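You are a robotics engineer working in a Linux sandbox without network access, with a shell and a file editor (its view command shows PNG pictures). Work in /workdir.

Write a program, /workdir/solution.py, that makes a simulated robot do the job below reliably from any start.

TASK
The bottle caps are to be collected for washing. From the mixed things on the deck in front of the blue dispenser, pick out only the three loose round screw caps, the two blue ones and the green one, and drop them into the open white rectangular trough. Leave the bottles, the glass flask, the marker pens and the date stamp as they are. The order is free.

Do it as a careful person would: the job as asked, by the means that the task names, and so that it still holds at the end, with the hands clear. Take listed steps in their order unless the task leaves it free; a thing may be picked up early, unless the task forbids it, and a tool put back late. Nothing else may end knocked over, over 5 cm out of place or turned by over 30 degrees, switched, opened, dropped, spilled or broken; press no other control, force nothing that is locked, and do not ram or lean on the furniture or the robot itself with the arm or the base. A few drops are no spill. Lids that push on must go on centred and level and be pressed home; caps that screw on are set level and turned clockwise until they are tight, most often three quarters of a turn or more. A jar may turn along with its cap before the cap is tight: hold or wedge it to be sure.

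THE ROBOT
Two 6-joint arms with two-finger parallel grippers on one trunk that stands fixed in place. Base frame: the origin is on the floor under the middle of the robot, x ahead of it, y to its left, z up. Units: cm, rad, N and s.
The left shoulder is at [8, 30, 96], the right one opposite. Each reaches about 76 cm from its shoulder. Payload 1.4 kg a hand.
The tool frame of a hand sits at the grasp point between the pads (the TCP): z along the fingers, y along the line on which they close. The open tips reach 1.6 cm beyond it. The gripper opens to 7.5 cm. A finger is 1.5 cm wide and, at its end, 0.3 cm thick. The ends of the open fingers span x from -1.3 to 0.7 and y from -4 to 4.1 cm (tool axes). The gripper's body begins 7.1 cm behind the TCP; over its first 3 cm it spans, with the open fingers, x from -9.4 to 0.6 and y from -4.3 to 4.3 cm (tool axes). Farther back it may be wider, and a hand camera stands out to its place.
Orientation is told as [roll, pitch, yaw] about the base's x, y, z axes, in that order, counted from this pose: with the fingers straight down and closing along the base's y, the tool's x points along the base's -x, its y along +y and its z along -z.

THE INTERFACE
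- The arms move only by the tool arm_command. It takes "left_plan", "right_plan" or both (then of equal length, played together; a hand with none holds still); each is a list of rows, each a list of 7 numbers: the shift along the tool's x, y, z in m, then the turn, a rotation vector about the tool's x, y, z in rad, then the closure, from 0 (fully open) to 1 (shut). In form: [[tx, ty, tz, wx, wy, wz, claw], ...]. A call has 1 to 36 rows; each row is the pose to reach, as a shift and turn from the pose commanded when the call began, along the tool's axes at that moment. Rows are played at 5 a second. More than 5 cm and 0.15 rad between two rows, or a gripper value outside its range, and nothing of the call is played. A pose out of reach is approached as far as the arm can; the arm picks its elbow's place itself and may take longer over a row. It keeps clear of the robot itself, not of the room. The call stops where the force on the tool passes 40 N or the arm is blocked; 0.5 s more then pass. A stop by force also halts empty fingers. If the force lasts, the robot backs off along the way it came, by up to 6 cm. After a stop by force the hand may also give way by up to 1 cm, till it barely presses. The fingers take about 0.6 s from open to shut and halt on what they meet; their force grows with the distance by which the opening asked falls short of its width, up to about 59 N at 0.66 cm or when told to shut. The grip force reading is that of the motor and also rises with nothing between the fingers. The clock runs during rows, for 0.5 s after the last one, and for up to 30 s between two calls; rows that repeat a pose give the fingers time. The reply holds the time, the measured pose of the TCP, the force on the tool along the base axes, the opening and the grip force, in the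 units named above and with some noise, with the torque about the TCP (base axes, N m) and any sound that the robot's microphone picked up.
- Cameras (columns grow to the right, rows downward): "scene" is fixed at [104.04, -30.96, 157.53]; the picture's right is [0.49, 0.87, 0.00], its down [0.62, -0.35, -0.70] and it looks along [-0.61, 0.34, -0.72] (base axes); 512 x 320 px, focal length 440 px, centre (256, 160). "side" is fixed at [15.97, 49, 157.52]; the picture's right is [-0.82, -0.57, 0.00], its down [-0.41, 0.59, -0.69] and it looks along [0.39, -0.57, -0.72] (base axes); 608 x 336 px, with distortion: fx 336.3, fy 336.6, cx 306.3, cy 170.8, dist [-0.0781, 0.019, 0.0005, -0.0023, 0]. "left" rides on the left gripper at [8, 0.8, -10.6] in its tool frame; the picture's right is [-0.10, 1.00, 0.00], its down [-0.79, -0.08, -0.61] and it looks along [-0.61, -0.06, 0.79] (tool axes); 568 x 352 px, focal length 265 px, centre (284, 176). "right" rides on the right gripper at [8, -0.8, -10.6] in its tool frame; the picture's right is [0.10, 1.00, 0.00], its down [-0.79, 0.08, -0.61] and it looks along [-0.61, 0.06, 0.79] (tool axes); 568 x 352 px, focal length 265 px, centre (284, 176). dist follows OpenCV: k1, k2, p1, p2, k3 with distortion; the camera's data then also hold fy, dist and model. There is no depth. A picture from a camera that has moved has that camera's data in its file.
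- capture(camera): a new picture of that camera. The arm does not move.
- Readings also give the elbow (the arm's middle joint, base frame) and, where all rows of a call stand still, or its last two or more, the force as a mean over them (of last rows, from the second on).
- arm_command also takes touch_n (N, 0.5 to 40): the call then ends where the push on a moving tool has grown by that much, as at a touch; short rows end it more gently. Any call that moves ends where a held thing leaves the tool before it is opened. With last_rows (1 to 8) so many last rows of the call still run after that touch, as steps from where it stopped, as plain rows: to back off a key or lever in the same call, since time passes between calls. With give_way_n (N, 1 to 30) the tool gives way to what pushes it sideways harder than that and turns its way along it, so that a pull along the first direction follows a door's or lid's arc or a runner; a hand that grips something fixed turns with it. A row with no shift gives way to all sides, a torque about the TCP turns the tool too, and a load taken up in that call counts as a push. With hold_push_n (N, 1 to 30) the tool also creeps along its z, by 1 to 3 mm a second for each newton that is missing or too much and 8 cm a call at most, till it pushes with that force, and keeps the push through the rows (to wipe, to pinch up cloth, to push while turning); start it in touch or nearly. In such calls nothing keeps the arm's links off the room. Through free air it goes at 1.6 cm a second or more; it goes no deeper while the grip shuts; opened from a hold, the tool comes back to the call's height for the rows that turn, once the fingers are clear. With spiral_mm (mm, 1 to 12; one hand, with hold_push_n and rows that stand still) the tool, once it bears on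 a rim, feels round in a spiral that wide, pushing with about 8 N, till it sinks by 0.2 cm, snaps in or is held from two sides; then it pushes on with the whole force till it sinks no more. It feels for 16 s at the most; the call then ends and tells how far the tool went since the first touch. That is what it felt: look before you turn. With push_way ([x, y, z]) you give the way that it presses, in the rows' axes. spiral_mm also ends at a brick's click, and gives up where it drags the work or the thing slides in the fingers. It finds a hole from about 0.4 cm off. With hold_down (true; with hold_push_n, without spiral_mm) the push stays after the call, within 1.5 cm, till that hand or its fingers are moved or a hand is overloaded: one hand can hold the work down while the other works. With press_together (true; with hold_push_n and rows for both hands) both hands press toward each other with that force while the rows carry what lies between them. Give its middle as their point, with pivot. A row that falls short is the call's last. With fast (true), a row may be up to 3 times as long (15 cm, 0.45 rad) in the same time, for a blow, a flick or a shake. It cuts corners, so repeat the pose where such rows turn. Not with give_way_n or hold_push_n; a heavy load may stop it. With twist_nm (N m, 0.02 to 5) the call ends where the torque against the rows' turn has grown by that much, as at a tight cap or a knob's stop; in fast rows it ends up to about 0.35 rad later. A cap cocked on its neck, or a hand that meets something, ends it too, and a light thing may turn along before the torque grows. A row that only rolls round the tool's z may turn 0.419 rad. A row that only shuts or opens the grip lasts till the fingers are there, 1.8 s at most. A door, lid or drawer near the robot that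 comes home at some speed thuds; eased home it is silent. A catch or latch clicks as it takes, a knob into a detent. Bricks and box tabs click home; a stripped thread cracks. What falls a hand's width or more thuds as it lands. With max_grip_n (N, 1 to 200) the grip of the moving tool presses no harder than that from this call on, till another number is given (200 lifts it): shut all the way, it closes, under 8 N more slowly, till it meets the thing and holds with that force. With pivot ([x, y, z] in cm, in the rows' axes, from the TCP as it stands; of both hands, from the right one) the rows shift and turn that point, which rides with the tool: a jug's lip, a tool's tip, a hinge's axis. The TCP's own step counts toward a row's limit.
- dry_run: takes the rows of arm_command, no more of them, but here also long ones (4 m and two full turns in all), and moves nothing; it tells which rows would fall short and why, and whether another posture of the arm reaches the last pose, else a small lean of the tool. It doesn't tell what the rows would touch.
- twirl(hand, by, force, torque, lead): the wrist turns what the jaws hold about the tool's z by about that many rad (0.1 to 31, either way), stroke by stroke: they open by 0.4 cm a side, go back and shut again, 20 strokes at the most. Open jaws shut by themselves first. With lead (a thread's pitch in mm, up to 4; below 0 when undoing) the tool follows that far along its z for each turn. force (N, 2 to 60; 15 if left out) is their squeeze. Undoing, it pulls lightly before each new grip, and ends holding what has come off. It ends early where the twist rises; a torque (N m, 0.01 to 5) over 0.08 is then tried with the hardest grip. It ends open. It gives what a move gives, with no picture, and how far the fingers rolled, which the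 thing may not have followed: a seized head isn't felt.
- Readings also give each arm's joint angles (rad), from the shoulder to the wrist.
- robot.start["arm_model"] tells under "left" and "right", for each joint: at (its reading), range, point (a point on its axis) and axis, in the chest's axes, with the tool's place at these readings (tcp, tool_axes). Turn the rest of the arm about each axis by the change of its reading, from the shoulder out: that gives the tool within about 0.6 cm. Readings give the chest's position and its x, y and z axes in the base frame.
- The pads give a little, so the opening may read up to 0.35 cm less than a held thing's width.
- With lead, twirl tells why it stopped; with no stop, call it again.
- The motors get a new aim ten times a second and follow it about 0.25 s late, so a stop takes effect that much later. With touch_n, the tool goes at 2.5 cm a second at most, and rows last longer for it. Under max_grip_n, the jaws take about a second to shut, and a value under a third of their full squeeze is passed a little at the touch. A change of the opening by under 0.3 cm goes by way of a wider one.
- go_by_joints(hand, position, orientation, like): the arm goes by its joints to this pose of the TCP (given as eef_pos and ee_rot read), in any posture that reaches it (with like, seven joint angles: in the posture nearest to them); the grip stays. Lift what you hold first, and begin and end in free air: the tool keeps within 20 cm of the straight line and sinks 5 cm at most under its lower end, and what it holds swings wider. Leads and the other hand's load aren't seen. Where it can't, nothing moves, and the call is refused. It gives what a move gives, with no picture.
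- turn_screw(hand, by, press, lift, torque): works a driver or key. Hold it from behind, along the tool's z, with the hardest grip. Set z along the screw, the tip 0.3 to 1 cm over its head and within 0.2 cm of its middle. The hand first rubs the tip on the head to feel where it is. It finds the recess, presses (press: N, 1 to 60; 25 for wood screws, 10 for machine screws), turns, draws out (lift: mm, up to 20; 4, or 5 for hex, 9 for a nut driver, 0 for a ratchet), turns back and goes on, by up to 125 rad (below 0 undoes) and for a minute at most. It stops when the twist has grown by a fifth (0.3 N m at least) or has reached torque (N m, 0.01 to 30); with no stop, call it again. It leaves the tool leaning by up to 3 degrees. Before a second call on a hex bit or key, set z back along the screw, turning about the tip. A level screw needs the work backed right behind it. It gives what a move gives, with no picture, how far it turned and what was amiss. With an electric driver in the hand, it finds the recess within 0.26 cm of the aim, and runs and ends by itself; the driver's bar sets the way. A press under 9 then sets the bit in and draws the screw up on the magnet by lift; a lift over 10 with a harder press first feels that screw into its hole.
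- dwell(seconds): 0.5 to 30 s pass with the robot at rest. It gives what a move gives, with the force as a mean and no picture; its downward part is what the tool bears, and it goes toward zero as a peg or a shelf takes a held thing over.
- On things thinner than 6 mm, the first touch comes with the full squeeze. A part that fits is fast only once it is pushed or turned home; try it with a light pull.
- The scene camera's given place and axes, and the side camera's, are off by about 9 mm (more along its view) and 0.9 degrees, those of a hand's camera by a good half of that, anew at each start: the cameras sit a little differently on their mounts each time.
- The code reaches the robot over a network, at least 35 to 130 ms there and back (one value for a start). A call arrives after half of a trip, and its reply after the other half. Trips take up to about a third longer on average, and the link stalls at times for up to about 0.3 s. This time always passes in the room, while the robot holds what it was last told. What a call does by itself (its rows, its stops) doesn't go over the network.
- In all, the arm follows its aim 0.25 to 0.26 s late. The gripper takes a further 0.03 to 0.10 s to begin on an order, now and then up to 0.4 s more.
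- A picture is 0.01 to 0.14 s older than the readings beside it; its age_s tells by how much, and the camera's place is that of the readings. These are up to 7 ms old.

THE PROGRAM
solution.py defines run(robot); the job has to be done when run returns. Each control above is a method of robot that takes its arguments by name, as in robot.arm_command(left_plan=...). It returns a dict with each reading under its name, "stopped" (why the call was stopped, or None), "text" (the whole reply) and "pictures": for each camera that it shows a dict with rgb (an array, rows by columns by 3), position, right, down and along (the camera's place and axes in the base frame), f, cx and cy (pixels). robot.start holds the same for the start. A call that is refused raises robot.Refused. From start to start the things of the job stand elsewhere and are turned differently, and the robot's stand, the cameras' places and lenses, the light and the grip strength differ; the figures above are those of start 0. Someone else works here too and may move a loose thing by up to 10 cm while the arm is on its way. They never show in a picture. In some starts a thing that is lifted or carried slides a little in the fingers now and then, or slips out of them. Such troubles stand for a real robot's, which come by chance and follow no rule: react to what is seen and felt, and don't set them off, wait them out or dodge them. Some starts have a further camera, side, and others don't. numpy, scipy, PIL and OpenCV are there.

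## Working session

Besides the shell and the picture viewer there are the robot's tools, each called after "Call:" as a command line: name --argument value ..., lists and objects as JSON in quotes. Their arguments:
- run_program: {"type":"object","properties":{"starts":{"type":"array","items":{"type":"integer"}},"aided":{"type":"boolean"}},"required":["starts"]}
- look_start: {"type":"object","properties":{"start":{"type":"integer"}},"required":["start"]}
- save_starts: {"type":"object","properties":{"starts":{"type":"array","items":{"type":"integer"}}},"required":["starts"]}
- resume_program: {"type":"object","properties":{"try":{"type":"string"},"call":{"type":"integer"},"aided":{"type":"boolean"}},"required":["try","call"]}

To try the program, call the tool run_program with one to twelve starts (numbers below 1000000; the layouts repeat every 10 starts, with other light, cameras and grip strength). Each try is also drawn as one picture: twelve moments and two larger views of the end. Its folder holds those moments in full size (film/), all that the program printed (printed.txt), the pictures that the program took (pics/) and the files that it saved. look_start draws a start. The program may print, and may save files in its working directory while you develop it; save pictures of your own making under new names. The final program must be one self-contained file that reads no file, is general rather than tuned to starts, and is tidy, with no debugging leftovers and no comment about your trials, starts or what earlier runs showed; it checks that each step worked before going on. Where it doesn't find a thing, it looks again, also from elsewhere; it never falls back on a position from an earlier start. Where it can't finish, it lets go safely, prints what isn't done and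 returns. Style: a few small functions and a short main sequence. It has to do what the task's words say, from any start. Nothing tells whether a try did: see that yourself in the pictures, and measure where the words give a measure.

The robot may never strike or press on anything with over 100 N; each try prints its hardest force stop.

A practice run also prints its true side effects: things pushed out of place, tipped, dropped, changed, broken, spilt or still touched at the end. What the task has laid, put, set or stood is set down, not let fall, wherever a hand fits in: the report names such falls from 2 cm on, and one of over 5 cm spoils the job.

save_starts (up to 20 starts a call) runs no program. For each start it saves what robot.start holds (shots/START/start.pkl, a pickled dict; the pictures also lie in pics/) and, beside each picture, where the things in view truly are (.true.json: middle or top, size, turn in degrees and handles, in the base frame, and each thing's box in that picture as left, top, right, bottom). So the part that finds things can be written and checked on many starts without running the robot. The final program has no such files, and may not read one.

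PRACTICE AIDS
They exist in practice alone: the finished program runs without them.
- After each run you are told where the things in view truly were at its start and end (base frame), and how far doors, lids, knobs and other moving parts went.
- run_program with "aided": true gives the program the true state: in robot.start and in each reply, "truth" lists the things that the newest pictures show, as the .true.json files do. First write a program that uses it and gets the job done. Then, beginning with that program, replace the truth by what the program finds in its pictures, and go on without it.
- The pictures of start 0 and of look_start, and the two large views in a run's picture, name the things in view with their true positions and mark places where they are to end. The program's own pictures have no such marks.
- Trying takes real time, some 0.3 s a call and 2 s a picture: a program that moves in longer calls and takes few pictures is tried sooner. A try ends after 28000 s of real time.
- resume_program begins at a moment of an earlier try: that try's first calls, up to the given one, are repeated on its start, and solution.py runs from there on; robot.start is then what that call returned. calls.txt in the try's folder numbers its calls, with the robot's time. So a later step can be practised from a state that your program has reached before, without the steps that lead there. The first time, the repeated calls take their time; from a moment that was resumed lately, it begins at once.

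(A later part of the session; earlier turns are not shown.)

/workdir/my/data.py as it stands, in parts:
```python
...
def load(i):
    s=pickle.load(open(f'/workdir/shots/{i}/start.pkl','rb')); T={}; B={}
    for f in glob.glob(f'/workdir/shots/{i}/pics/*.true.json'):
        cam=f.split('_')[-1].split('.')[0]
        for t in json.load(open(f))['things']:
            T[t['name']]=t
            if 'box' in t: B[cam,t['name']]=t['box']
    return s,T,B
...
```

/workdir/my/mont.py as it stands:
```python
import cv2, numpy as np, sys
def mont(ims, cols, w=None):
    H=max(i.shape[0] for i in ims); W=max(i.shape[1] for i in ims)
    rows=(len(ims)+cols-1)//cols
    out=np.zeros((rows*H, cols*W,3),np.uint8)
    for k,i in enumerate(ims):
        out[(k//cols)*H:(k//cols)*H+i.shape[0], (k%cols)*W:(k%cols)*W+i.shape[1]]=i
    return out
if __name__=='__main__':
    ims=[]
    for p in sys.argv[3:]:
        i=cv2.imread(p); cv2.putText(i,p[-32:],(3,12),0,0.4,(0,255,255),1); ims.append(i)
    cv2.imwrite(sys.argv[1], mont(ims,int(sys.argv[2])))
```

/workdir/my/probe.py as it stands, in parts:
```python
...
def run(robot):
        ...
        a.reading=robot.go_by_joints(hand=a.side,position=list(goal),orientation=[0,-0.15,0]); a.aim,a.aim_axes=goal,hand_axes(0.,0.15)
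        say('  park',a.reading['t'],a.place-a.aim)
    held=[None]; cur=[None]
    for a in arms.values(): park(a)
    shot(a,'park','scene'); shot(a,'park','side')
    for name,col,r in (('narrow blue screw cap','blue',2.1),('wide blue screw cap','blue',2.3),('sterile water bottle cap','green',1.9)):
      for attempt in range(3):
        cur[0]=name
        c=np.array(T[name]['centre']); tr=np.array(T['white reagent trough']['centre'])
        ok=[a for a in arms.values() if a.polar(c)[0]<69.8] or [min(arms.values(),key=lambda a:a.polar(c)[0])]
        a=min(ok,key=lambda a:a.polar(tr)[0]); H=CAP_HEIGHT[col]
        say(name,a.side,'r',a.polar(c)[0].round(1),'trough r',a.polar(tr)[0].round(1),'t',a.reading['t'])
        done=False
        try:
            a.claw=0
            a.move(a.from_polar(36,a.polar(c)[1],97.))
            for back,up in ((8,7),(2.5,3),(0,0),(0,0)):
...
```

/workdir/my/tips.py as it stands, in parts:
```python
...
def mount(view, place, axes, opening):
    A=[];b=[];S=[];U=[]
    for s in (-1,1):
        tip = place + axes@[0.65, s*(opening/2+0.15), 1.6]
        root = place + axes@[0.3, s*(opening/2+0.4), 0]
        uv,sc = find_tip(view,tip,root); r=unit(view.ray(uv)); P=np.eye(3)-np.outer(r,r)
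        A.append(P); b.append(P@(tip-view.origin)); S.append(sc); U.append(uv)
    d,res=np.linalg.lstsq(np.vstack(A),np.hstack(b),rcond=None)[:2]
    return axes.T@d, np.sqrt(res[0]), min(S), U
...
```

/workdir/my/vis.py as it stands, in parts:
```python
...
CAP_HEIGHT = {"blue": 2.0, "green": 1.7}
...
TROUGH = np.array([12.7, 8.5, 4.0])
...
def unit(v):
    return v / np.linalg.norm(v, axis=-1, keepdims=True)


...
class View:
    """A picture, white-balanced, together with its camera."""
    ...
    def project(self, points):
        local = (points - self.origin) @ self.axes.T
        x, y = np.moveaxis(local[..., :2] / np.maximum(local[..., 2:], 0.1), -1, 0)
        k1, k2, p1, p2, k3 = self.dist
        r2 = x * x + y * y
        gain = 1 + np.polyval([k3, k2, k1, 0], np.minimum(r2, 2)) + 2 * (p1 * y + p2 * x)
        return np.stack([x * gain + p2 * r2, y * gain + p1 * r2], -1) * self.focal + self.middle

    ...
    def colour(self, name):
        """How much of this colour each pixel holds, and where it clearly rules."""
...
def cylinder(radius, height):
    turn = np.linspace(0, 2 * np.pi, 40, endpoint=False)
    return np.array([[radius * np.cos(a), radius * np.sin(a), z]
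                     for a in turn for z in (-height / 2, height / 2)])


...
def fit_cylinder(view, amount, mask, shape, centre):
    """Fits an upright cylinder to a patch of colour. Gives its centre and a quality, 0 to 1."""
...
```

View /workdir/my/a.png

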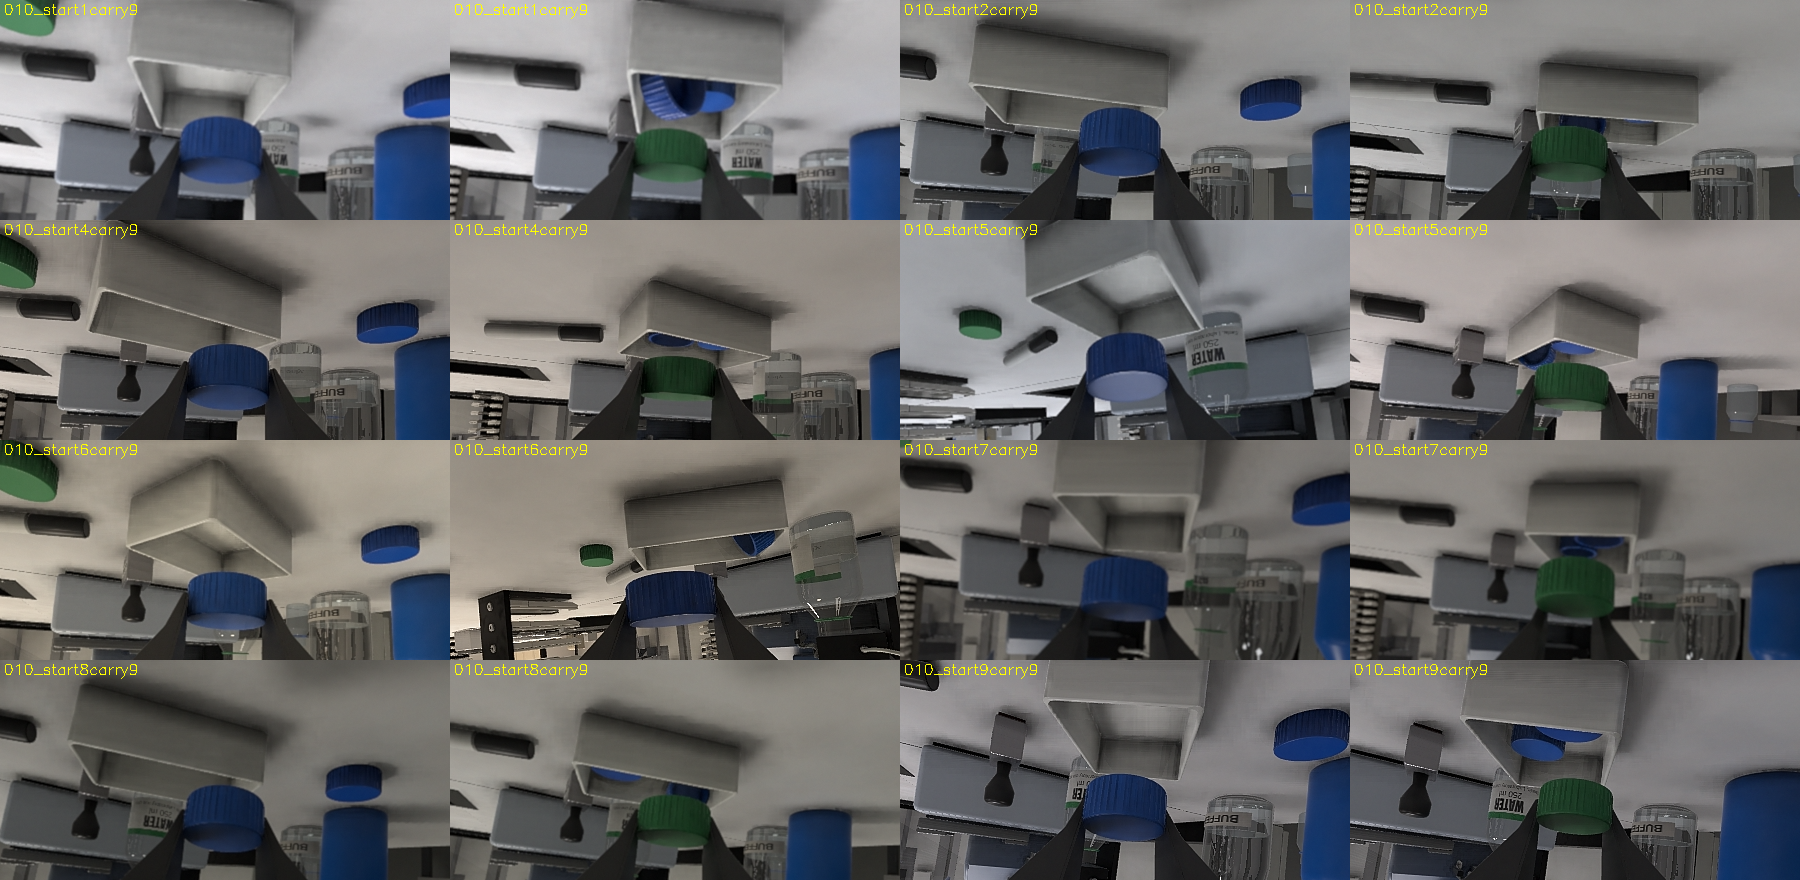

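```bash
cd /workdir && sed -i 's#opening/2+0.15#opening/2+0.07#; s#opening/2+0.4#opening/2+0.35#' my/tips.py && cat > my/tfit.py <<'EOF'
from vis import *
from tips import mount
import pickle,glob,sys,time
from mont import mont
np.set_printoptions(precision=2,suppress=True,linewidth=200)

def trough_edges(eye):
    """Lines of the trough seen from this point, in its own frame: (points, kind)."""
    signs = np.array([[1, 1], [-1, 1], [-1, -1], [1, -1]])
    share = np.linspace(0.06, 0.94, 14)[:, None]
    lines=[]
    facing=[]
    for a, b in zip(signs, np.roll(signs, -1, 0)):
        side = a + share * (b - a)
        lines.append((np.c_[side * (TROUGH[:2] / 2 - 0.15), np.zeros(14)], "rim"))
        out = (a + b) / 2
        facing.append((eye[:2] - out * TROUGH[:2] / 2) @ out > 0)
        if facing[-1]:
            lines.append((np.c_[side * (TROUGH[:2] / 2 - BASE_IN), np.full(14, -TROUGH[2])], "foot"))
    for k in range(4):
        if facing[k] != facing[k-1]:
            sh=share[1::2]
            lines.append((np.c_[signs[k] * (TROUGH[:2] / 2 - 0.15-BASE_IN*sh), -TROUGH[2] * sh], "corner"))
    return lines
BASE_IN=0.0
def response(light, line, kind):
    along = unit(line[-1] - line[0]); normal = along[::-1] * [1, -1]
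    if normal[1]<0: normal=-normal
    def shifted(image, by):
        return cv2.warpAffine(image, np.c_[np.eye(2), -by], image.shape[::-1], borderMode=cv2.BORDER_REPLICATE)
    smooth = sum(shifted(light, k * along) for k in range(-4, 5, 2)) / 5
    if kind == "rim":
        rises = [np.tanh((smooth - shifted(smooth, s * normal)) / 0.08) for s in (3.5, -3.5)]
        return ((rises[0] + rises[1] + 2*np.minimum(*rises)) / 4).clip(0)
    step = shifted(smooth, 1.5 * normal) - shifted(smooth, -1.5 * normal)
    return np.tanh((np.abs(step) if kind == "corner" else step) / 0.12).clip(0)

def fit_trough(view, rim, yaw, hide, rng):
    frame = Rotation.from_euler("z", yaw)
    lines = trough_edges(frame.inv().apply(view.origin - rim))
    light = np.log(cv2.GaussianBlur(view.grey, (0, 0), 0.7) + 0.03)
    maps = [response(light, view.project(rim + frame.apply(p)), kind) for p, kind in lines]
    maps = [np.where(hide, 0.25, m).astype(np.float32) for m in maps]
    points = np.vstack([p for p, _ in lines])
    which = np.concatenate([[k] * len(p) for k, (p, _) in enumerate(lines)])
    prior = np.array([1.2, 1.2, 1.2, 0.06, 0.06, 0.06])
    poses = rng.normal(size=(6000, 6))
    for blur in (6, 5, 4, 3, 3, 2, 2, 1.5, 1, 1, 0.7, 0.7):
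        k=2*int(blur*0.7)+1
        fields = np.array([cv2.GaussianBlur(cv2.dilate(m,np.ones((k,k))), (0, 0), blur*0.7) for m in maps])
        turns = (Rotation.from_rotvec(poses[:, 3:] * prior[3:]) * frame).as_matrix()
        uv = view.project(rim + (poses[:, :3] * prior[:3])[:, None] + points @ turns.transpose(0, 2, 1))
        ij = np.clip(np.rint(uv), 0, np.array(light.shape[::-1]) - 1).astype(int)
        inside = (ij == np.rint(uv)).all(-1)
        fit = np.where(inside, fields[which, ij[..., 1], ij[..., 0]], 0.25).mean(1)
        score = fit - 0.004 * (poses ** 2).sum(1)
        best = np.argsort(-score)[:150]
        top, topfit = poses[best[:5]].mean(0), fit[best[0]]
        pick = poses[best][rng.integers(150, size=(3, 1500))]
        poses = np.vstack([poses[best], pick[0] + 0.5 * (pick[1] - pick[2]) + 0.012*blur * rng.normal(size=(1500, 6))])
    return topfit, rim + top[:3] * prior[:3], Rotation.from_rotvec(top[3:] * prior[3:]) * frame, lines

RAD={'narrow blue screw cap':('blue',2.1),'wide blue screw cap':('blue',2.3),'sterile water bottle cap':('green',1.9)}
def cases():
  for f in sorted(glob.glob('/workdir/runs/010*/log.pkl')):
    L=pickle.load(open(f,'rb')); M={}
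    for side in ('left','right'):
        D=[mount(View(l['pic']),l['place'],l['axes'],l['opening']) for l in L if l['cam']==side and l['tag'].startswith('hover')]
        if D: M[side]=np.median([d[0] for d in D],0)
    for i,l in enumerate(L):
        if l['cam']!=l['side']: continue
        v=View(l['pic']); v.origin=v.origin+l['axes']@M[l['side']]
        col,r=RAD[l['name']]
        if l['tag']=='grip':
            g=l['place']+l['axes']@[0.2,0,0.9]
            c,q=fit_cylinder(v,*v.colour(col),cylinder(r,CAP_HEIGHT[col]),g)
            off=l['axes'].T@(c-l['place']); err=c-l['truth'][l['name']]['centre']
            print(f[-18:-8],i,l['side'],col,r,'w',l['opening'],'q',round(q,2),'off',off,'err',err)
        if l['tag'] in('carry9','carry4') and l['opening']>3: yield f,i,l,v,off,err
if __name__=='__main__':
    C=list(cases()); pickle.dump(C,open('/tmp/cases.pkl','wb'))
EOF
python3 my/tfit.py
cat > my/z.py <<'EOF'
from tfit import *
C=pickle.load(open('/tmp/cases.pkl','rb')); ims=[]; rng=np.random.default_rng(0); E=[]
for f,i,l,v,off,err in C:
    t=l['truth']['white reagent trough']; true=np.array(t['centre'])+[0,0,2]; yaw=np.radians(t['yaw'])
    rim=true+err+rng.normal(size=3)*[0.5,0.5,0.3]
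    col,r=RAD[l['name']]; cap=l['place']+l['axes']@off
    hide=np.zeros(v.grey.shape,np.uint8)
    P=v.project(np.vstack([cap+cylinder(r+0.3,2.6),l['place']+np.array([[0.65,5,-4.3],[0.65,-5,-4.3]])@l['axes'].T]))
    cv2.fillConvexPoly(hide,cv2.convexHull(P.astype(np.int32)),1)
    t0=time.time(); sc,p,R,lines=fit_trough(v,rim,yaw+rng.normal()*0.03,hide>0,rng); dt=time.time()-t0
    rel=R.inv().apply(cap-p); rel0=Rotation.from_euler('z',-yaw).apply(np.array(l['truth'][l['name']]['centre'])-true)
    e=Rotation.from_euler('z',yaw).apply(rel-rel0); E.append(e)
    print(len(ims),f[-18:-8],i,l['tag'],'sc %.2f'%sc,'shift',p-true-err,'rot',np.degrees((R*Rotation.from_euler('z',-yaw)).as_rotvec()).round(1),'ERR',e,'%.1f'%dt, l['name'] in l['fresh'])
    im=l['pic']['rgb'][...,::-1].copy()
    for pts,k in lines:
        for u in v.project(p+R.apply(pts)): cv2.circle(im,tuple(np.rint(u).astype(int).tolist()),1,(0,0,255),-1)
    im=im[:200,60:510].copy(); cv2.putText(im,str(len(ims)),(3,14),0,0.5,(0,255,255),1); ims.append(im)
cv2.imwrite('/workdir/my/a.png',mont(ims[:24],4)); cv2.imwrite('/workdir/my/b.png',mont(ims[24:48],4))
print(np.median(E,0),np.median(np.abs(E),0))
EOF
python3 my/z.py
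```

```text
010_start1 5 right blue 2.1 w 4.04 q 0.71 off [0.25 0.05 1.43] err [ 0.15  0.41 -0.  ]
010_start1 17 left blue 2.3 w 4.44 q 0.56 off [ 0.64 -0.01  0.64] err [ 0.35 -0.21 -0.02]
010_start1 30 right green 1.9 w 3.65 q 0.52 off [-0.09  0.    1.55] err [ 0.5   0.29 -0.16]
010_start2 5 right blue 2.1 w 4.06 q 0.71 off [0.19 0.06 1.39] err [0.02 0.66 0.15]
010_start2 17 left blue 2.3 w 4.45 q 0.0 off [ 0.2 -0.   0.9] err [ 0.15  0.22 -0.5 ]
010_start2 29 right green 1.9 w 3.69 q 0.52 off [0.19 0.04 1.21] err [ 0.37  0.47 -0.04]
010_start4 5 right blue 2.1 w 4.06 q 0.35 off [-0.51 -0.03  1.8 ] err [0.36 0.65 0.15]
010_start4 18 left blue 2.3 w 4.48 q 0.65 off [-0.32 -0.04  1.45] err [ 0.74  0.29 -0.82]
010_start4 28 right blue 2.3 w 4.39 q 0.69 off [-0.68  0.1   1.77] err [-0.03  0.61  0.46]
010_start4 40 right green 1.9 w 3.67 q 0.68 off [-0.22  0.03  1.43] err [-0.04  0.32  0.29]
010_start5 5 left blue 2.1 w 4.05 q 0.79 off [ 0.94 -0.03  0.69] err [-0.12 -0.6   0.79]
010_start5 17 left blue 2.3 w 4.47 q 0.56 off [0.81 0.04 0.42] err [-0.14 -0.29  0.77]
010_start5 30 right green 1.9 w 3.67 q 0.59 off [0.34 0.03 1.06] err [ 0.31 -0.08 -0.23]
010_start6 11 right blue 2.1 w 4.07 q 0.35 off [-0.01 -0.04  1.52] err [0.1  1.31 1.37]
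010_start6 24 left blue 2.3 w 4.49 q 0.69 off [ 0.52 -0.07  0.65] err [ 0.2   0.15 -0.05]
010_start7 5 right blue 2.1 w 3.63 q 0.79 off [1.75 0.01 0.15] err [ 0.65 -0.22 -0.46]
010_start7 21 left blue 2.3 w 4.46 q 0.4 off [ 0.12 -0.11  0.83] err [ 0.29 -0.75  1.  ]
010_start7 31 right blue 2.3 w 4.27 q 0.58 off [1.36 0.07 0.08] err [ 0.61 -0.21 -0.36]
010_start7 49 right green 1.9 w 3.41 q 0.0 off [0.2 0.  0.9] err [1.84 0.02 0.21]
010_start7 60 right green 1.9 w 2.68 q 0.85 off [1.83 0.05 0.3 ] err [ 0.82 -0.03 -0.74]
010_start8 5 right blue 2.1 w 4.06 q 0.69 off [0.56 0.03 0.92] err [-0.1   0.85  0.99]
010_start8 18 left blue 2.3 w 4.48 q 0.35 off [-0.14 -0.18  1.24] err [ 0.27 -0.5   0.43]
010_start8 30 right green 1.9 w 3.67 q 0.47 off [ 0.57 -0.06  0.74] err [0.51 0.26 1.06]
010_start9 5 right blue 2.1 w 4.02 q 0.75 off [0.75 0.07 0.62] err [ 0.13  0.03 -0.24]
010_start9 17 right blue 2.3 w 4.51 q 0.46 off [0.62 0.08 0.55] err [ 0.03 -0.09 -0.09]
010_start9 30 right green 1.9 w 3.68 q 0.56 off [0.85 0.04 0.59] err [ 0.19  0.09 -0.31]
0 010_start1 6 carry9 sc 0.52 shift [ 0.36 -0.41  0.16] rot [ 1.1 -0.  -0.7] ERR [-0.15  0.21 -0.07] 3.6 True
1 010_start1 9 carry4 sc 0.47 shift [ 0.96 -0.1   0.11] rot [ 1.4 -0.2  0.8] ERR [-0.7   0.04 -0.07] 2.3 True
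2 010_start1 18 carry9 sc 0.72 shift [ 1.95 -1.01 -0.59] rot [ 2.3 -2.4  4.1] ERR [-1.5   1.89  1.14] 2.0 True
3 010_start1 21 carry4 sc 0.68 shift [ 0.04 -0.42  0.26] rot [-1.  -1.   0.1] ERR [-0.04  0.13  0.21] 2.0 True
4 010_start1 31 carry9 sc 0.57 shift [0.56 0.11 0.26] rot [ 2.2 -3.5  0.1] ERR [-0.29  0.11  0.36] 0.9 True
5 010_start1 34 carry4 sc 0.50 shift [0.49 0.13 0.21] rot [ 1.1 -0.6  0.3] ERR [-0.47 -0.    0.05] 0.6 True
6 010_start2 6 carry9 sc 0.65 shift [ 2.15 -0.53 -0.3 ] rot [ 1.  -2.4  2.2] ERR [-1.88  0.5   1.27] 1.6 True
7 010_start2 9 carry4 sc 0.58 shift [ 0.24 -0.53  0.26] rot [ 0.1 -1.3  1. ] ERR [0.02 0.09 0.57] 0.7 True
8 010_start2 18 carry9 sc 0.65 shift [ 0.33 -0.07 -0.61] rot [-0.7  1.5  1.8] ERR [-0.11  0.14  0.46] 3.1 True
9 010_start2 21 carry4 sc 0.57 shift [ 0.06 -0.28 -0.31] rot [-0.5  2.3  2. ] ERR [ 0.05 -0.02  0.37] 0.8 True
10 010_start2 30 carry9 sc 0.53 shift [ 1.42  0.58 -0.04] rot [ 2.6 -2.7  5.3] ERR [-1.81  0.62  1.08] 0.6 True
11 010_start2 33 carry4 sc 0.61 shift [-0.18  0.04  0.21] rot [ 0.1 -2.   1.1] ERR [0.17 0.18 0.1 ] 0.6 True
12 010_start4 6 carry9 sc 0.55 shift [ 0.07 -0.58  0.38] rot [-0.2 -2.3  0.7] ERR [0.32 0.16 0.07] 1.1 True
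13 010_start4 9 carry4 sc 0.55 shift [-0.09 -0.62  0.3 ] rot [-0.6 -2.  -0.5] ERR [0.37 0.13 0.08] 0.7 True
14 010_start4 19 carry9 sc 0.62 shift [ 1.11 -0.7  -0.71] rot [-1.3  1.1  0.8] ERR [-1.1   0.47  0.79] 2.4 True
15 010_start4 22 carry4 sc 0.71 shift [ 0.8  -0.62 -0.33] rot [-1.3  1.5  1. ] ERR [-0.67  0.22  0.28] 0.8 True
16 010_start4 29 carry9 sc 0.56 shift [ 1.69  0.02 -0.34] rot [ 1.1 -3.8  4.7] ERR [-1.4   0.38  1.02] 3.1 True
17 010_start4 32 carry4 sc 0.60 shift [ 0.46 -0.63 -0.17] rot [-0.5 -2.3  0.2] ERR [-0.13  0.24  0.08] 0.6 True
18 010_start4 41 carry9 sc 0.60 shift [ 1.68  0.96 -0.06] rot [-1.8 -4.6  0.5] ERR [-1.29 -1.05  0.89] 0.6 True
19 010_start4 44 carry4 sc 0.60 shift [ 1.32  0.14 -0.31] rot [ 1.1 -3.8  4.4] ERR [-1.2   0.24  0.81] 0.6 True
20 010_start5 6 carry9 sc 0.59 shift [0.54 0.02 0.59] rot [-2.2 -3.8 -0.4] ERR [-0.14  0.17  0.13] 0.7 True
21 010_start5 9 carry4 sc 0.62 shift [ 1.57 -0.15  3.14] rot [-2.5 -6.6 -0.7] ERR [-0.29  0.09  0.13] 1.1 True
22 010_start5 18 carry9 sc 0.52 shift [ 0.83 -0.87  0.68] rot [-1.7 -4.3 -0.7] ERR [-0.71  0.56  0.53] 0.7 True
23 010_start5 21 carry4 sc 0.59 shift [ 0.65 -0.61  0.97] rot [-2.2 -4.5 -0.9] ERR [-0.46  0.3  -0.24] 0.8 True
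24 010_start5 31 carry9 sc 0.54 shift [ 2.05  2.1  -0.81] rot [4.8 2.8 4.5] ERR [-2.83 -0.32  0.84] 2.1 True
25 010_start5 34 carry4 sc 0.55 shift [ 0.79  1.04 -0.22] rot [ 2.2 -0.9  2.4] ERR [-0.82 -0.35  0.67] 0.6 True
26 010_start6 12 carry9 sc 0.54 shift [ 1.9  -0.    0.16] rot [ 1.2 -7.2  2.8] ERR [-1.14 -0.15  1.35] 0.6 True
27 010_start6 15 carry4 sc 0.63 shift [ 0.68 -0.58  0.33] rot [ 0.3 -4.4 -0.9] ERR [-0.24 -0.11  0.3 ] 0.8 True
28 010_start6 25 carry9 sc 0.68 shift [ 0.11 -0.37 -0.13] rot [-2.1  1.3  1.1] ERR [-0.21  0.29  0.03] 2.9 True
29 010_start6 28 carry4 sc 0.56 shift [ 0.1  -0.03 -0.01] rot [-2.7  1.2 -2. ] ERR [-0.01 -0.17  0.05] 0.6 True
30 010_start7 6 carry9 sc 0.65 shift [-0.17 -0.02 -0.66] rot [0.6 1.2 1. ] ERR [0.1  0.2  0.69] 0.6 True
31 010_start7 9 carry4 sc 0.61 shift [-0.03 -0.12 -0.18] rot [-0.2  0.9  0.3] ERR [0.27 0.02 0.06] 0.6 True
32 010_start7 22 carry9 sc 0.61 shift [ 0.29 -0.73  0.69] rot [-2.7 -1.9  0. ] ERR [-0.36  0.33  0.09] 2.7 True
33 010_start7 25 carry4 sc 0.72 shift [ 0.51 -1.09  0.31] rot [-2.7 -1.6 -1.3] ERR [-0.84  0.55  0.46] 0.8 True
34 010_start7 32 carry9 sc 0.51 shift [ 0.5  -0.05 -0.07] rot [ 1.6 -3.6 -3.2] ERR [-0.02 -0.42  0.58] 0.8 True
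35 010_start7 35 carry4 sc 0.64 shift [ 0.08 -0.02 -0.34] rot [-0.3  0.8  0.6] ERR [ 0.06 -0.02  0.14] 0.7 True
36 010_start7 50 carry9 sc 0.53 shift [-0.98  0.28 -1.16] rot [-3.4  7.9  1.7] ERR [ 0.07 -0.06 -0.5 ] 1.3 True
37 010_start7 53 carry4 sc 0.67 shift [-1.58 -0.18 -1.18] rot [0.5 0.8 0.3] ERR [1.23 0.45 0.91] 1.1 True
38 010_start8 6 carry9 sc 0.68 shift [ 2.09 -0.28 -0.1 ] rot [ 5.  -3.6  1.3] ERR [-1.68  0.37  0.88] 0.8 True
39 010_start8 9 carry4 sc 0.59 shift [1.17 0.11 1.93] rot [ 4.4 -4.2  0.2] ERR [-0.15 -0.1   0.38] 0.6 True
40 010_start8 19 carry9 sc 0.62 shift [ 0.   -0.31  0.32] rot [-2.8 -1.2 -1.7] ERR [-0.08 -0.33  0.21] 0.9 True
41 010_start8 22 carry4 sc 0.56 shift [-0.17 -0.01  0.46] rot [-2.2 -0.9 -0.2] ERR [ 0.12 -0.18  0.1 ] 2.1 True
42 010_start8 31 carry9 sc 0.60 shift [-0.1   0.56  0.56] rot [ 4.4 -2.9  0.9] ERR [-0.39 -0.08  0.17] 0.7 True
43 010_start8 34 carry4 sc 0.59 shift [-0.08  0.71  0.23] rot [ 4.2 -2.5  1.4] ERR [-0.39 -0.12  0.13] 0.8 True
44 010_start9 6 carry9 sc 0.53 shift [ 0.3   0.03 -0.1 ] rot [ 3.7  0.8 -2.4] ERR [-0.12  0.14  0.08] 0.9 True
45 010_start9 9 carry4 sc 0.45 shift [0.02 0.08 0.06] rot [ 3.8  1.7 -2.8] ERR [ 0.08  0.09 -0.03] 1.2 True
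46 010_start9 18 carry9 sc 0.55 shift [ 1.51 -0.01 -0.4 ] rot [ 6.7 -1.1  1.7] ERR [-1.44  0.96  0.79] 1.9 True
47 010_start9 21 carry4 sc 0.62 shift [ 0.2  -0.06 -0.25] rot [ 4.2  1.1 -2.9] ERR [-0.08  0.15  0.08] 1.1 True
48 010_start9 31 carry9 sc 0.57 shift [ 0.07  0.13 -0.02] rot [ 4.1  0.2 -1.2] ERR [-0.15  0.24  0.21] 0.7 True
49 010_start9 34 carry4 sc 0.42 shift [-0.31  0.41 -0.01] rot [ 3.4  2.1 -1.7] ERR [-0.03  0.09  0.01] 2.2 True
[-0.18  0.13  0.21] [0.29 0.18 0.26]
```

View /workdir/my/a.png

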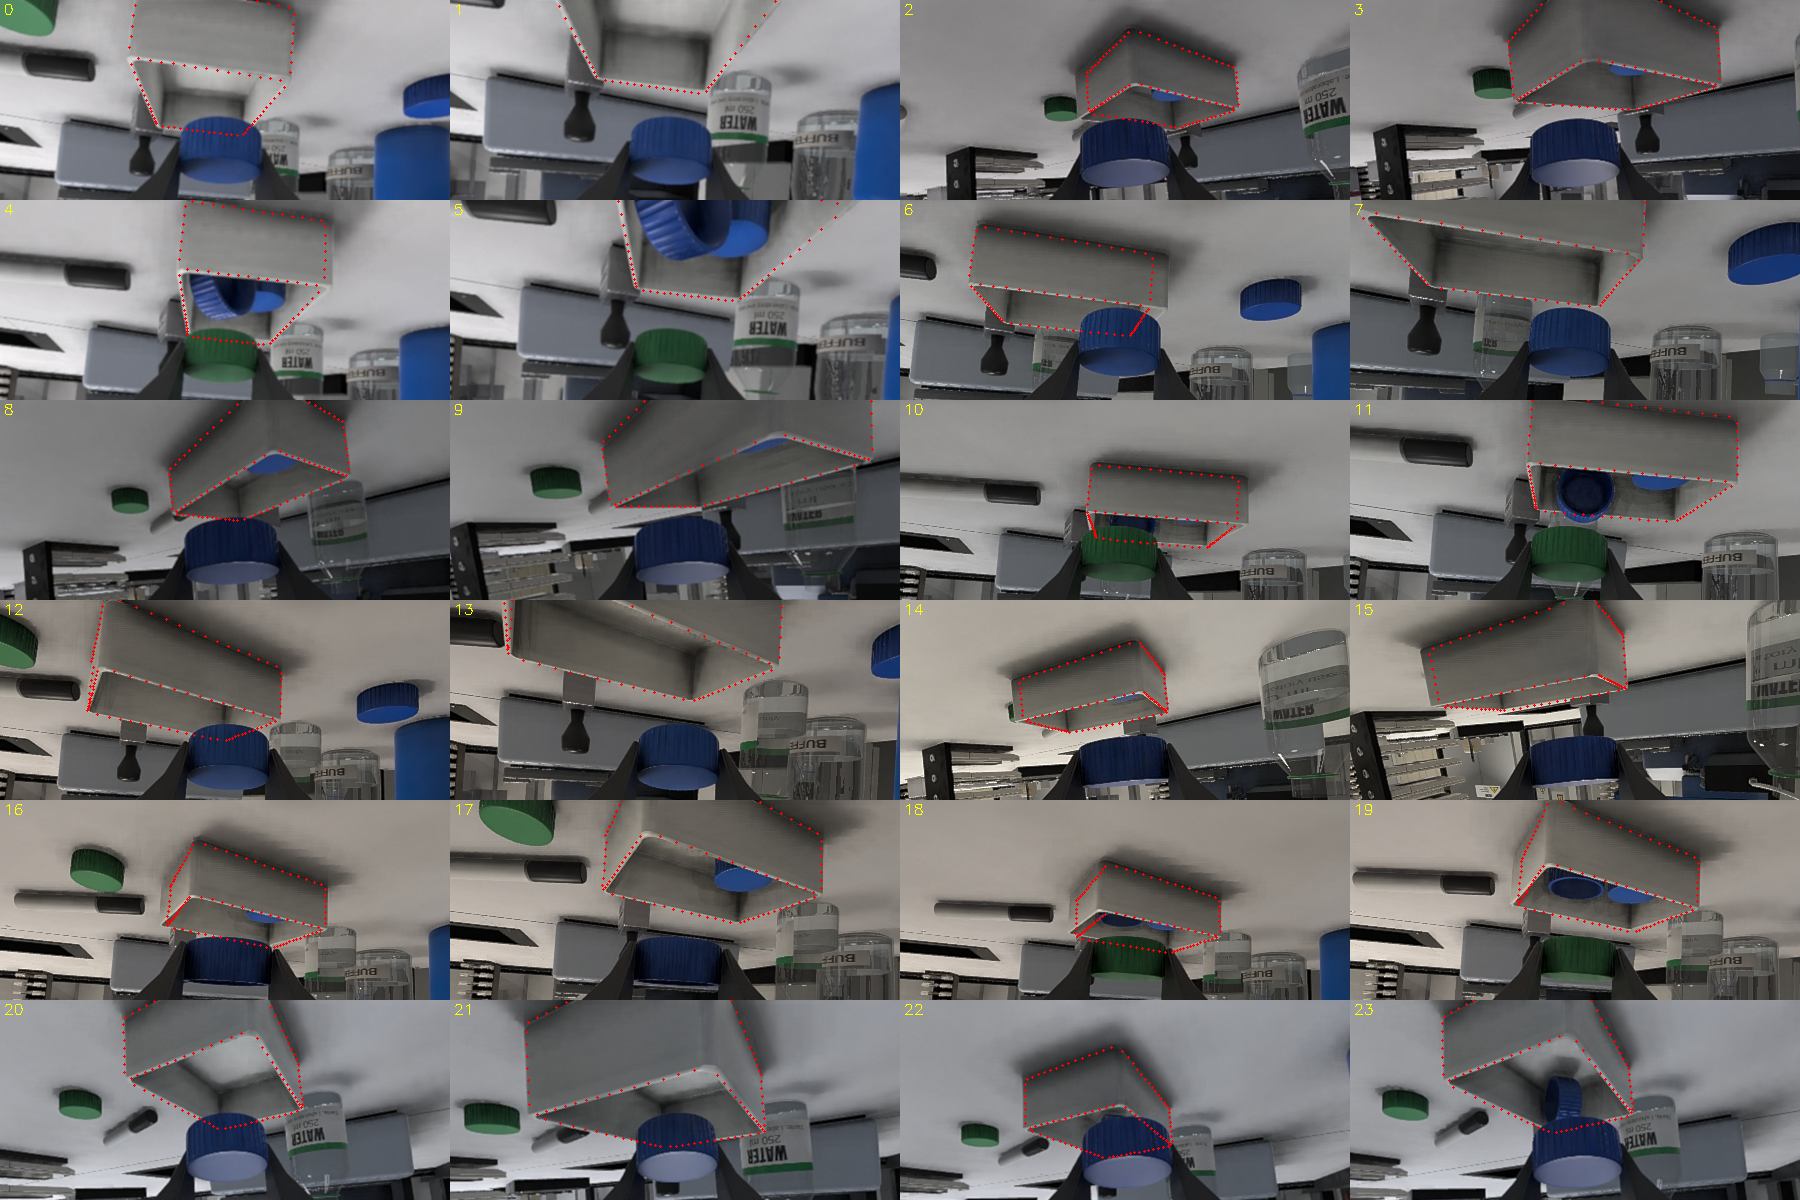

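```bash
cd /workdir && cat > my/z.py <<'EOF'
from tfit import *
C=pickle.load(open('/tmp/cases.pkl','rb'))
offs={(f,i):off for f,i,l,v,off,err in C}
for f in sorted(set(c[0] for c in C)):
    L=pickle.load(open(f,'rb')); off=None
    for i,l in enumerate(L):
        if l['tag']=='grip': off=offs.get((f,i+1))
        if l['cam']==l['side'] and l['tag'][:4] in('grip','carr') and off is not None and l['name'] in l['fresh']:
            t=l['truth'][l['name']]; e=l['place']+l['axes']@off-t['centre']
            cam=l['axes'].T@(np.array(l['pic']['position'])-l['place'])
            print(f[-14:-8],'%2d'%i,l['side'][0],'%-7s'%l['tag'],'err',e,'tilt',t['tilt'],'lean %.0f'%np.degrees(np.arccos(-l['axes'][2,2])),'z %.1f'%l['place'][2],'miss',l['place']-l['aim'],'q',np.array(l['q'])[[1,3,4,5]])
EOF
python3 my/z.py | head -90
```

```text
start1  5 r grip    err [ 0.15  0.41 -0.  ] tilt 0 lean 35 z 88.3 miss [ 0.02 -0.09  0.39] q [0.99 0.82 0.72 1.57]
start1  6 r carry9  err [0.34 0.19 0.07] tilt 12 lean 47 z 95.4 miss [-0.19 -0.05 -0.89] q [0.84 0.93 0.55 1.57]
start1  9 r carry4  err [0.37 0.21 0.05] tilt 19 lean 54 z 96.6 miss [ 0.02 -0.01  0.48] q [1.06 0.53 0.6  1.57]
start1 10 r carry0  err [0.31 0.19 0.2 ] tilt 25 lean 60 z 93.6 miss [-0.18 -0.06  0.72] q [1.18 0.49 0.42 1.57]
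start1 11 r carry0  err [0.3  0.27 0.1 ] tilt 24 lean 60 z 92.1 miss [-0.11  0.03  0.73] q [1.21 0.49 0.41 1.57]
start1 17 l grip    err [ 0.35 -0.21 -0.02] tilt 0 lean 35 z 87.9 miss [-0.06  0.02  0.66] q [1.08 0.66 0.79 1.57]
start1 18 l carry9  err [ 0.24 -0.43  0.19] tilt 14 lean 49 z 96.3 miss [0.08 0.29 0.41] q [0.94 0.72 0.63 1.57]
start1 21 l carry4  err [ 0.28 -0.44  0.34] tilt 21 lean 56 z 95.4 miss [0.02 0.47 0.75] q [1.12 0.49 0.55 1.57]
start1 22 l carry0  err [ 0.16 -0.48  0.46] tilt 31 lean 66 z 93.0 miss [0.11 0.3  0.22] q [1.25 0.47 0.27 1.57]
start1 23 l carry0  err [ 0.18 -0.46  0.45] tilt 30 lean 65 z 92.6 miss [0.28 0.21 0.52] q [1.25 0.47 0.29 1.57]
start1 30 r grip    err [ 0.5   0.29 -0.16] tilt 0 lean 38 z 87.9 miss [ 0.07 -0.09  0.6 ] q [1.15 0.56 0.76 1.57]
start1 31 r carry9  err [0.51 0.33 0.01] tilt 9 lean 47 z 95.3 miss [-0.17 -0.12 -0.82] q [0.82 0.95 0.54 1.57]
start1 34 r carry4  err [0.47 0.3  0.06] tilt 15 lean 54 z 96.4 miss [-0.16 -0.28  0.59] q [1.04 0.58 0.59 1.57]
start1 35 r carry0  err [0.55 0.38 0.19] tilt 22 lean 60 z 93.0 miss [-0.01 -0.14  0.36] q [1.2  0.48 0.41 1.57]
start1 36 r carry0  err [0.51 0.42 0.21] tilt 20 lean 58 z 91.0 miss [-0.16 -0.21 -0.47] q [1.2  0.53 0.39 1.57]
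start2  5 r grip    err [0.02 0.66 0.15] tilt 0 lean 35 z 88.4 miss [ 0.21 -0.19  0.41] q [0.99 0.81 0.73 1.57]
start2  6 r carry9  err [0.08 0.18 0.73] tilt 12 lean 47 z 95.4 miss [-0.16  0.21 -0.99] q [0.78 1.02 0.51 1.57]
start2  9 r carry4  err [0.13 0.14 0.91] tilt 15 lean 50 z 96.3 miss [-0.11  0.4  -0.46] q [1.08 0.47 0.72 1.57]
start2 10 r carry0  err [0.07 0.22 0.83] tilt 22 lean 58 z 94.8 miss [-0.17 -0.    0.13] q [1.16 0.46 0.52 1.57]
start2 11 r carry0  err [-0.12  0.43  0.91] tilt 21 lean 57 z 92.7 miss [-0.04 -0.13  0.13] q [1.18 0.49 0.48 1.57]
start2 17 l grip    err [ 0.15  0.22 -0.5 ] tilt 0 lean 35 z 87.3 miss [ 0.09 -0.08  0.28] q [1.02 0.8  0.72 1.57]
start2 18 l carry9  err [ 0.44  0.12 -0.47] tilt 12 lean 49 z 95.8 miss [-0.07  0.33  0.42] q [0.93 0.76 0.6  1.57]
start2 21 l carry4  err [ 0.44 -0.17 -0.3 ] tilt 20 lean 58 z 93.8 miss [ 0.04  0.19 -0.  ] q [1.14 0.54 0.46 1.57]
start2 22 l carry0  err [ 0.52 -0.29 -0.42] tilt 30 lean 67 z 93.0 miss [0.08 0.15 0.36] q [1.27 0.44 0.25 1.57]
start2 23 l carry0  err [ 0.58 -0.27 -0.46] tilt 30 lean 67 z 91.5 miss [0.19 0.1  0.72] q [1.28 0.48 0.21 1.57]
start2 29 r grip    err [ 0.37  0.47 -0.04] tilt 0 lean 39 z 87.9 miss [ 0.28 -0.12  0.25] q [1.18 0.51 0.79 1.57]
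start2 30 r carry9  err [0.4  0.5  0.23] tilt 9 lean 48 z 95.4 miss [ 0.05 -0.1  -0.76] q [0.64 1.27 0.4  1.57]
start2 33 r carry4  err [0.26 0.59 0.13] tilt 10 lean 49 z 96.4 miss [-0.14 -0.26  0.43] q [0.86 0.86 0.56 1.57]
start2 34 r carry0  err [0.31 0.55 0.22] tilt 13 lean 52 z 93.6 miss [ 0.06 -0.18  0.68] q [1.13 0.5  0.61 1.57]
start2 35 r carry0  err [0.25 0.52 0.19] tilt 11 lean 50 z 91.9 miss [-0.09 -0.17  0.48] q [1.15 0.51 0.62 1.57]
start4  5 r grip    err [0.36 0.65 0.15] tilt 0 lean 35 z 88.4 miss [ 0.15 -0.12  0.49] q [1.13 0.55 0.86 1.58]
start4  6 r carry9  err [0.56 0.16 0.33] tilt 12 lean 47 z 95.5 miss [-0.25  0.32 -0.97] q [0.82 0.95 0.55 1.58]
start4  9 r carry4  err [0.46 0.23 0.47] tilt 18 lean 53 z 96.4 miss [0.06 0.37 0.29] q [1.08 0.5  0.64 1.58]
start4 10 r carry0  err [0.44 0.24 0.53] tilt 24 lean 59 z 93.6 miss [-0.24  0.11  0.48] q [1.17 0.49 0.46 1.58]
start4 11 r carry0  err [0.4  0.36 0.53] tilt 23 lean 58 z 91.5 miss [-0.29  0.07 -0.1 ] q [1.19 0.54 0.4  1.57]
start4 18 l grip    err [ 0.74  0.29 -0.82] tilt 0 lean 46 z 87.0 miss [ 0.14 -0.24  0.64] q [1.18 0.59 0.57 1.57]
start4 19 l carry9  err [ 0.75  0.08 -0.77] tilt 4 lean 50 z 95.3 miss [0.13 0.12 0.34] q [1.08 0.5  0.68 1.57]
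start4 22 l carry4  err [ 0.88 -0.09 -0.88] tilt 15 lean 61 z 94.0 miss [-0.18  0.33  0.47] q [1.16 0.53 0.39 1.57]
start4 28 r grip    err [-0.03  0.61  0.46] tilt 180 lean 49 z 88.4 miss [ 0.09 -0.17  0.48] q [1.16 0.6  0.53 1.57]
start4 29 r carry9  err [0.22 0.14 0.43] tilt 179 lean 48 z 95.7 miss [-0.05  0.08 -0.71] q [0.66 1.22 0.43 1.57]
start4 32 r carry4  err [0.09 0.26 0.28] tilt 179 lean 49 z 96.3 miss [-0.01  0.19  0.49] q [0.93 0.75 0.61 1.57]
start4 33 r carry0  err [0.14 0.25 0.31] tilt 176 lean 53 z 93.5 miss [0.01 0.07 0.72] q [1.15 0.47 0.6  1.57]
start4 34 r carry0  err [0.15 0.31 0.37] tilt 177 lean 52 z 92.0 miss [0.05 0.13 0.91] q [1.18 0.46 0.6  1.57]
start4 40 r grip    err [-0.04  0.32  0.29] tilt 0 lean 47 z 88.0 miss [ 0.1  -0.22  0.24] q [1.18 0.57 0.57 1.57]
start4 41 r carry9  err [-0.01  0.28  0.34] tilt 0 lean 48 z 95.5 miss [ 0.16 -0.02 -0.67] q [0.56 1.38 0.37 1.57]
start4 44 r carry4  err [-0.02  0.03  0.25] tilt 2 lean 49 z 96.3 miss [-0.02  0.1   0.5 ] q [0.75 1.06 0.47 1.57]
start4 45 r carry0  err [0.06 0.05 0.35] tilt 2 lean 49 z 93.3 miss [0.02 0.15 0.5 ] q [0.99 0.74 0.54 1.57]
start4 46 r carry0  err [0.05 0.06 0.3 ] tilt 2 lean 49 z 92.3 miss [-0.01  0.18  0.65] q [0.99 0.78 0.51 1.57]
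start5  5 l grip    err [-0.12 -0.6   0.79] tilt 0 lean 35 z 88.9 miss [0.02 0.06 0.44] q [0.84 1.06 0.63 1.57]
start5  6 l carry9  err [-0.04 -0.18  1.08] tilt 14 lean 49 z 97.3 miss [-0.24 -0.07  0.45] q [0.91 0.73 0.64 1.57]
start5  9 l carry4  err [ 0.96 -0.57  3.88] tilt 19 lean 57 z 96.7 miss [-0.1  -0.27  0.95] q [1.1  0.48 0.56 1.57]
start5 10 l carry0  err [ 0.21 -0.24  1.73] tilt 34 lean 69 z 96.3 miss [-0.28 -0.04 -0.13] q [1.19 0.49 0.26 1.57]
start5 11 l carry0  err [ 0.38 -0.32  1.61] tilt 31 lean 66 z 94.7 miss [ 0.05 -0.05  0.66] q [1.22 0.46 0.31 1.57]
start5 17 l grip    err [-0.14 -0.29  0.77] tilt 0 lean 35 z 88.6 miss [-0.06  0.06  0.46] q [0.98 0.83 0.73 1.57]
start5 18 l carry9  err [-0.25 -0.38  1.15] tilt 13 lean 48 z 95.7 miss [-0.01  0.23 -0.86] q [0.69 1.16 0.46 1.57]
start5 21 l carry4  err [-0.29 -0.35  1.05] tilt 15 lean 49 z 97.2 miss [0.04 0.26 0.35] q [0.96 0.65 0.67 1.57]
start5 22 l carry0  err [ 0.31 -0.63  2.06] tilt 18 lean 54 z 94.2 miss [-0.02  0.21  0.27] q [1.14 0.48 0.59 1.57]
start5 23 l carry0  err [ 0.31 -0.65  1.5 ] tilt 20 lean 55 z 94.2 miss [0.05 0.1  0.51] q [1.16 0.45 0.57 1.57]
start5 30 r grip    err [ 0.31 -0.08 -0.23] tilt 0 lean 41 z 87.7 miss [-0.1   0.03 -0.2 ] q [1.18 0.53 0.71 1.57]
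start5 31 r carry9  err [ 0.31  0.19 -0.08] tilt 6 lean 48 z 95.1 miss [-0.05  0.01 -0.81] q [0.65 1.26 0.4  1.57]
start5 34 r carry4  err [ 0.34  0.06 -0.05] tilt 8 lean 49 z 96.0 miss [-0.11 -0.03  0.3 ] q [0.89 0.82 0.57 1.57]
start5 35 r carry0  err [ 0.35 -0.03  0.02] tilt 10 lean 52 z 92.8 miss [-0.04  0.07 -0.15] q [1.16 0.47 0.62 1.57]
start5 36 r carry0  err [ 0.35 -0.08 -0.05] tilt 9 lean 51 z 92.3 miss [-0.13  0.12  0.19] q [1.16 0.47 0.63 1.57]
start6 11 r grip    err [0.1  1.31 1.37] tilt 1 lean 42 z 90.1 miss [ 0.2  -0.16  0.68] q [1.14 0.51 0.75 1.57]
start6 12 r carry9  err [0.3  0.61 1.71] tilt 6 lean 48 z 97.6 miss [ 0.01  0.24 -0.48] q [1.02 0.51 0.78 1.57]
start6 15 r carry4  err [0.09 0.64 1.76] tilt 16 lean 58 z 97.8 miss [-0.33  0.25  0.65] q [1.07 0.51 0.54 1.57]
start6 16 r carry0  err [-0.01  0.65  2.03] tilt 24 lean 67 z 94.4 miss [-0.17  0.06  0.22] q [1.19 0.53 0.26 1.57]
start6 17 r carry0  err [-0.02  0.95  1.77] tilt 23 lean 66 z 94.1 miss [-0.    0.09  0.69] q [1.21 0.5  0.29 1.57]
start6 24 l grip    err [ 0.2   0.15 -0.05] tilt 0 lean 44 z 87.8 miss [ 0.06 -0.13  0.4 ] q [1.15 0.61 0.61 1.57]
start6 25 l carry9  err [ 0.17  0.05 -0.01] tilt 5 lean 49 z 96.1 miss [-0.34  0.2   0.31] q [1.03 0.55 0.69 1.57]
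start6 28 l carry4  err [0.36 0.34 0.11] tilt 17 lean 61 z 94.9 miss [-0.11 -0.05  0.38] q [1.18 0.47 0.42 1.57]
start6 29 l carry0  err [0.44 0.39 0.26] tilt 27 lean 72 z 93.5 miss [-0.09 -0.25  0.66] q [1.28 0.46 0.14 1.57]
start6 30 l carry0  err [0.4  0.29 0.25] tilt 26 lean 70 z 92.0 miss [-0.14 -0.16  0.2 ] q [1.28 0.49 0.14 1.57]
start7  5 r grip    err [ 0.65 -0.22 -0.46] tilt 0 lean 40 z 87.8 miss [0.13 0.25 0.56] q [1.18 0.51 0.75 1.57]
start7  6 r carry9  err [ 0.74 -0.23 -0.33] tilt 11 lean 51 z 96.1 miss [0.03 0.14 0.35] q [1.1  0.44 0.7  1.57]
start7  9 r carry4  err [ 0.96 -0.31 -0.54] tilt 23 lean 63 z 95.5 miss [-0.12  0.3   0.71] q [1.17 0.47 0.41 1.57]
start7 21 l grip    err [ 0.29 -0.75  1.  ] tilt 0 lean 48 z 88.7 miss [ 0.21 -0.01  0.64] q [1.19 0.54 0.58 1.57]
start7 22 l carry9  err [ 0.06 -0.91  1.18] tilt 4 lean 52 z 97.2 miss [0.05 0.19 0.43] q [1.05 0.52 0.67 1.57]
start7 25 l carry4  err [-0.1  -0.91  1.44] tilt 14 lean 63 z 95.9 miss [-0.03  0.41  0.58] q [1.14 0.52 0.39 1.57]
start7 31 r grip    err [ 0.61 -0.21 -0.36] tilt 180 lean 40 z 87.7 miss [-0.13  0.2   0.47] q [1.18 0.52 0.74 1.57]
start7 32 r carry9  err [ 0.68 -0.25 -0.56] tilt 173 lean 48 z 94.8 miss [-0.06 -0.22 -0.89] q [0.94 0.77 0.61 1.57]
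start7 35 r carry4  err [ 0.83 -0.28 -0.49] tilt 164 lean 56 z 95.7 miss [-0.42 -0.06  0.3 ] q [1.1  0.53 0.53 1.57]
start7 36 r carry0  err [ 1.02 -0.23 -0.5 ] tilt 155 lean 66 z 93.0 miss [-0.43  0.11  0.28] q [1.24 0.49 0.27 1.57]
start7 37 r carry0  err [ 0.99 -0.25 -0.45] tilt 154 lean 66 z 92.3 miss [-0.18  0.29  0.84] q [1.24 0.51 0.23 1.57]
start7 49 r grip    err [1.84 0.02 0.21] tilt 0 lean 53 z 87.8 miss [ 0.1  -0.    0.67] q [1.23 0.55 0.44 1.57]
start7 50 r carry9  err [1.73 0.21 0.25] tilt 5 lean 48 z 95.3 miss [ 0.36  0.08 -0.71] q [0.81 0.99 0.5  1.57]
start7 53 r carry4  err [ 1.61  0.2  -0.02] tilt 1 lean 52 z 96.8 miss [0.11 0.07 1.08] q [1.07 0.48 0.69 1.57]
start8  5 r grip    err [-0.1   0.85  0.99] tilt 0 lean 35 z 89.1 miss [ 0.12 -0.02  0.3 ] q [1.05 0.67 0.81 1.57]
start8  6 r carry9  err [0.01 0.34 1.25] tilt 12 lean 47 z 96.1 miss [-0.14  0.07 -0.99] q [0.79 0.98 0.55 1.57]
start8  9 r carry4  err [0.61 0.52 3.13] tilt 15 lean 52 z 98.1 miss [-0.19  0.19  0.86] q [1.   0.56 0.66 1.57]
```

```bash
cd /workdir && head -32 runs/010_start5/calls.txt | cut -c1-220; ls runs/010_start5
```

```text
1 1.5 s arm_command
2 2.4 s go_by_joints
3 3.8 s arm_command
4 4.7 s go_by_joints
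5 4.7 s capture
6 4.8 s capture
7 7.1 s arm_command
8 9.0 s arm_command
9 9.1 s capture
10 11.4 s arm_command
11 11.5 s capture
12 13.2 s arm_command
13 13.3 s capture
14 15.8 s arm_command
15 15.9 s capture
16 17.8 s arm_command
17 19.4 s arm_command
18 19.4 s capture
19 19.6 s capture
20 19.6 s capture
21 21.1 s arm_command
22 21.1 s capture
23 23.2 s arm_command
24 23.2 s capture
25 24.7 s arm_command
26 24.8 s capture
27 26.4 s arm_command
28 27.8 s arm_command
29 29.4 s arm_command
30 33.1 s arm_command
31 34.1 s go_by_joints
32 34.2 s capture
calls.txt
dev.txt
film
film.png
log.pkl
pics
printed.txt
solution.py
```

```bash
cd /workdir && cat > solution.py <<'EOF'
import numpy as np
def run(robot):
    np.set_printoptions(precision=2,suppress=True)
    print(robot.start['text'][:600])
    for k in range(14):
        r=robot.capture(camera='left')
        print(k,[ (t['centre'],t['tilt']) for t in r['truth'] if 'narrow' in t['name']], np.array(r['pictures']['left']['position']))
        if k in(9,11):
            d=robot.dwell(seconds=1); print(d['t'],d['left_eef_pos'],d['left_joint angles'],d['left_ft_force'])
EOF
```

```text
(no output)
```

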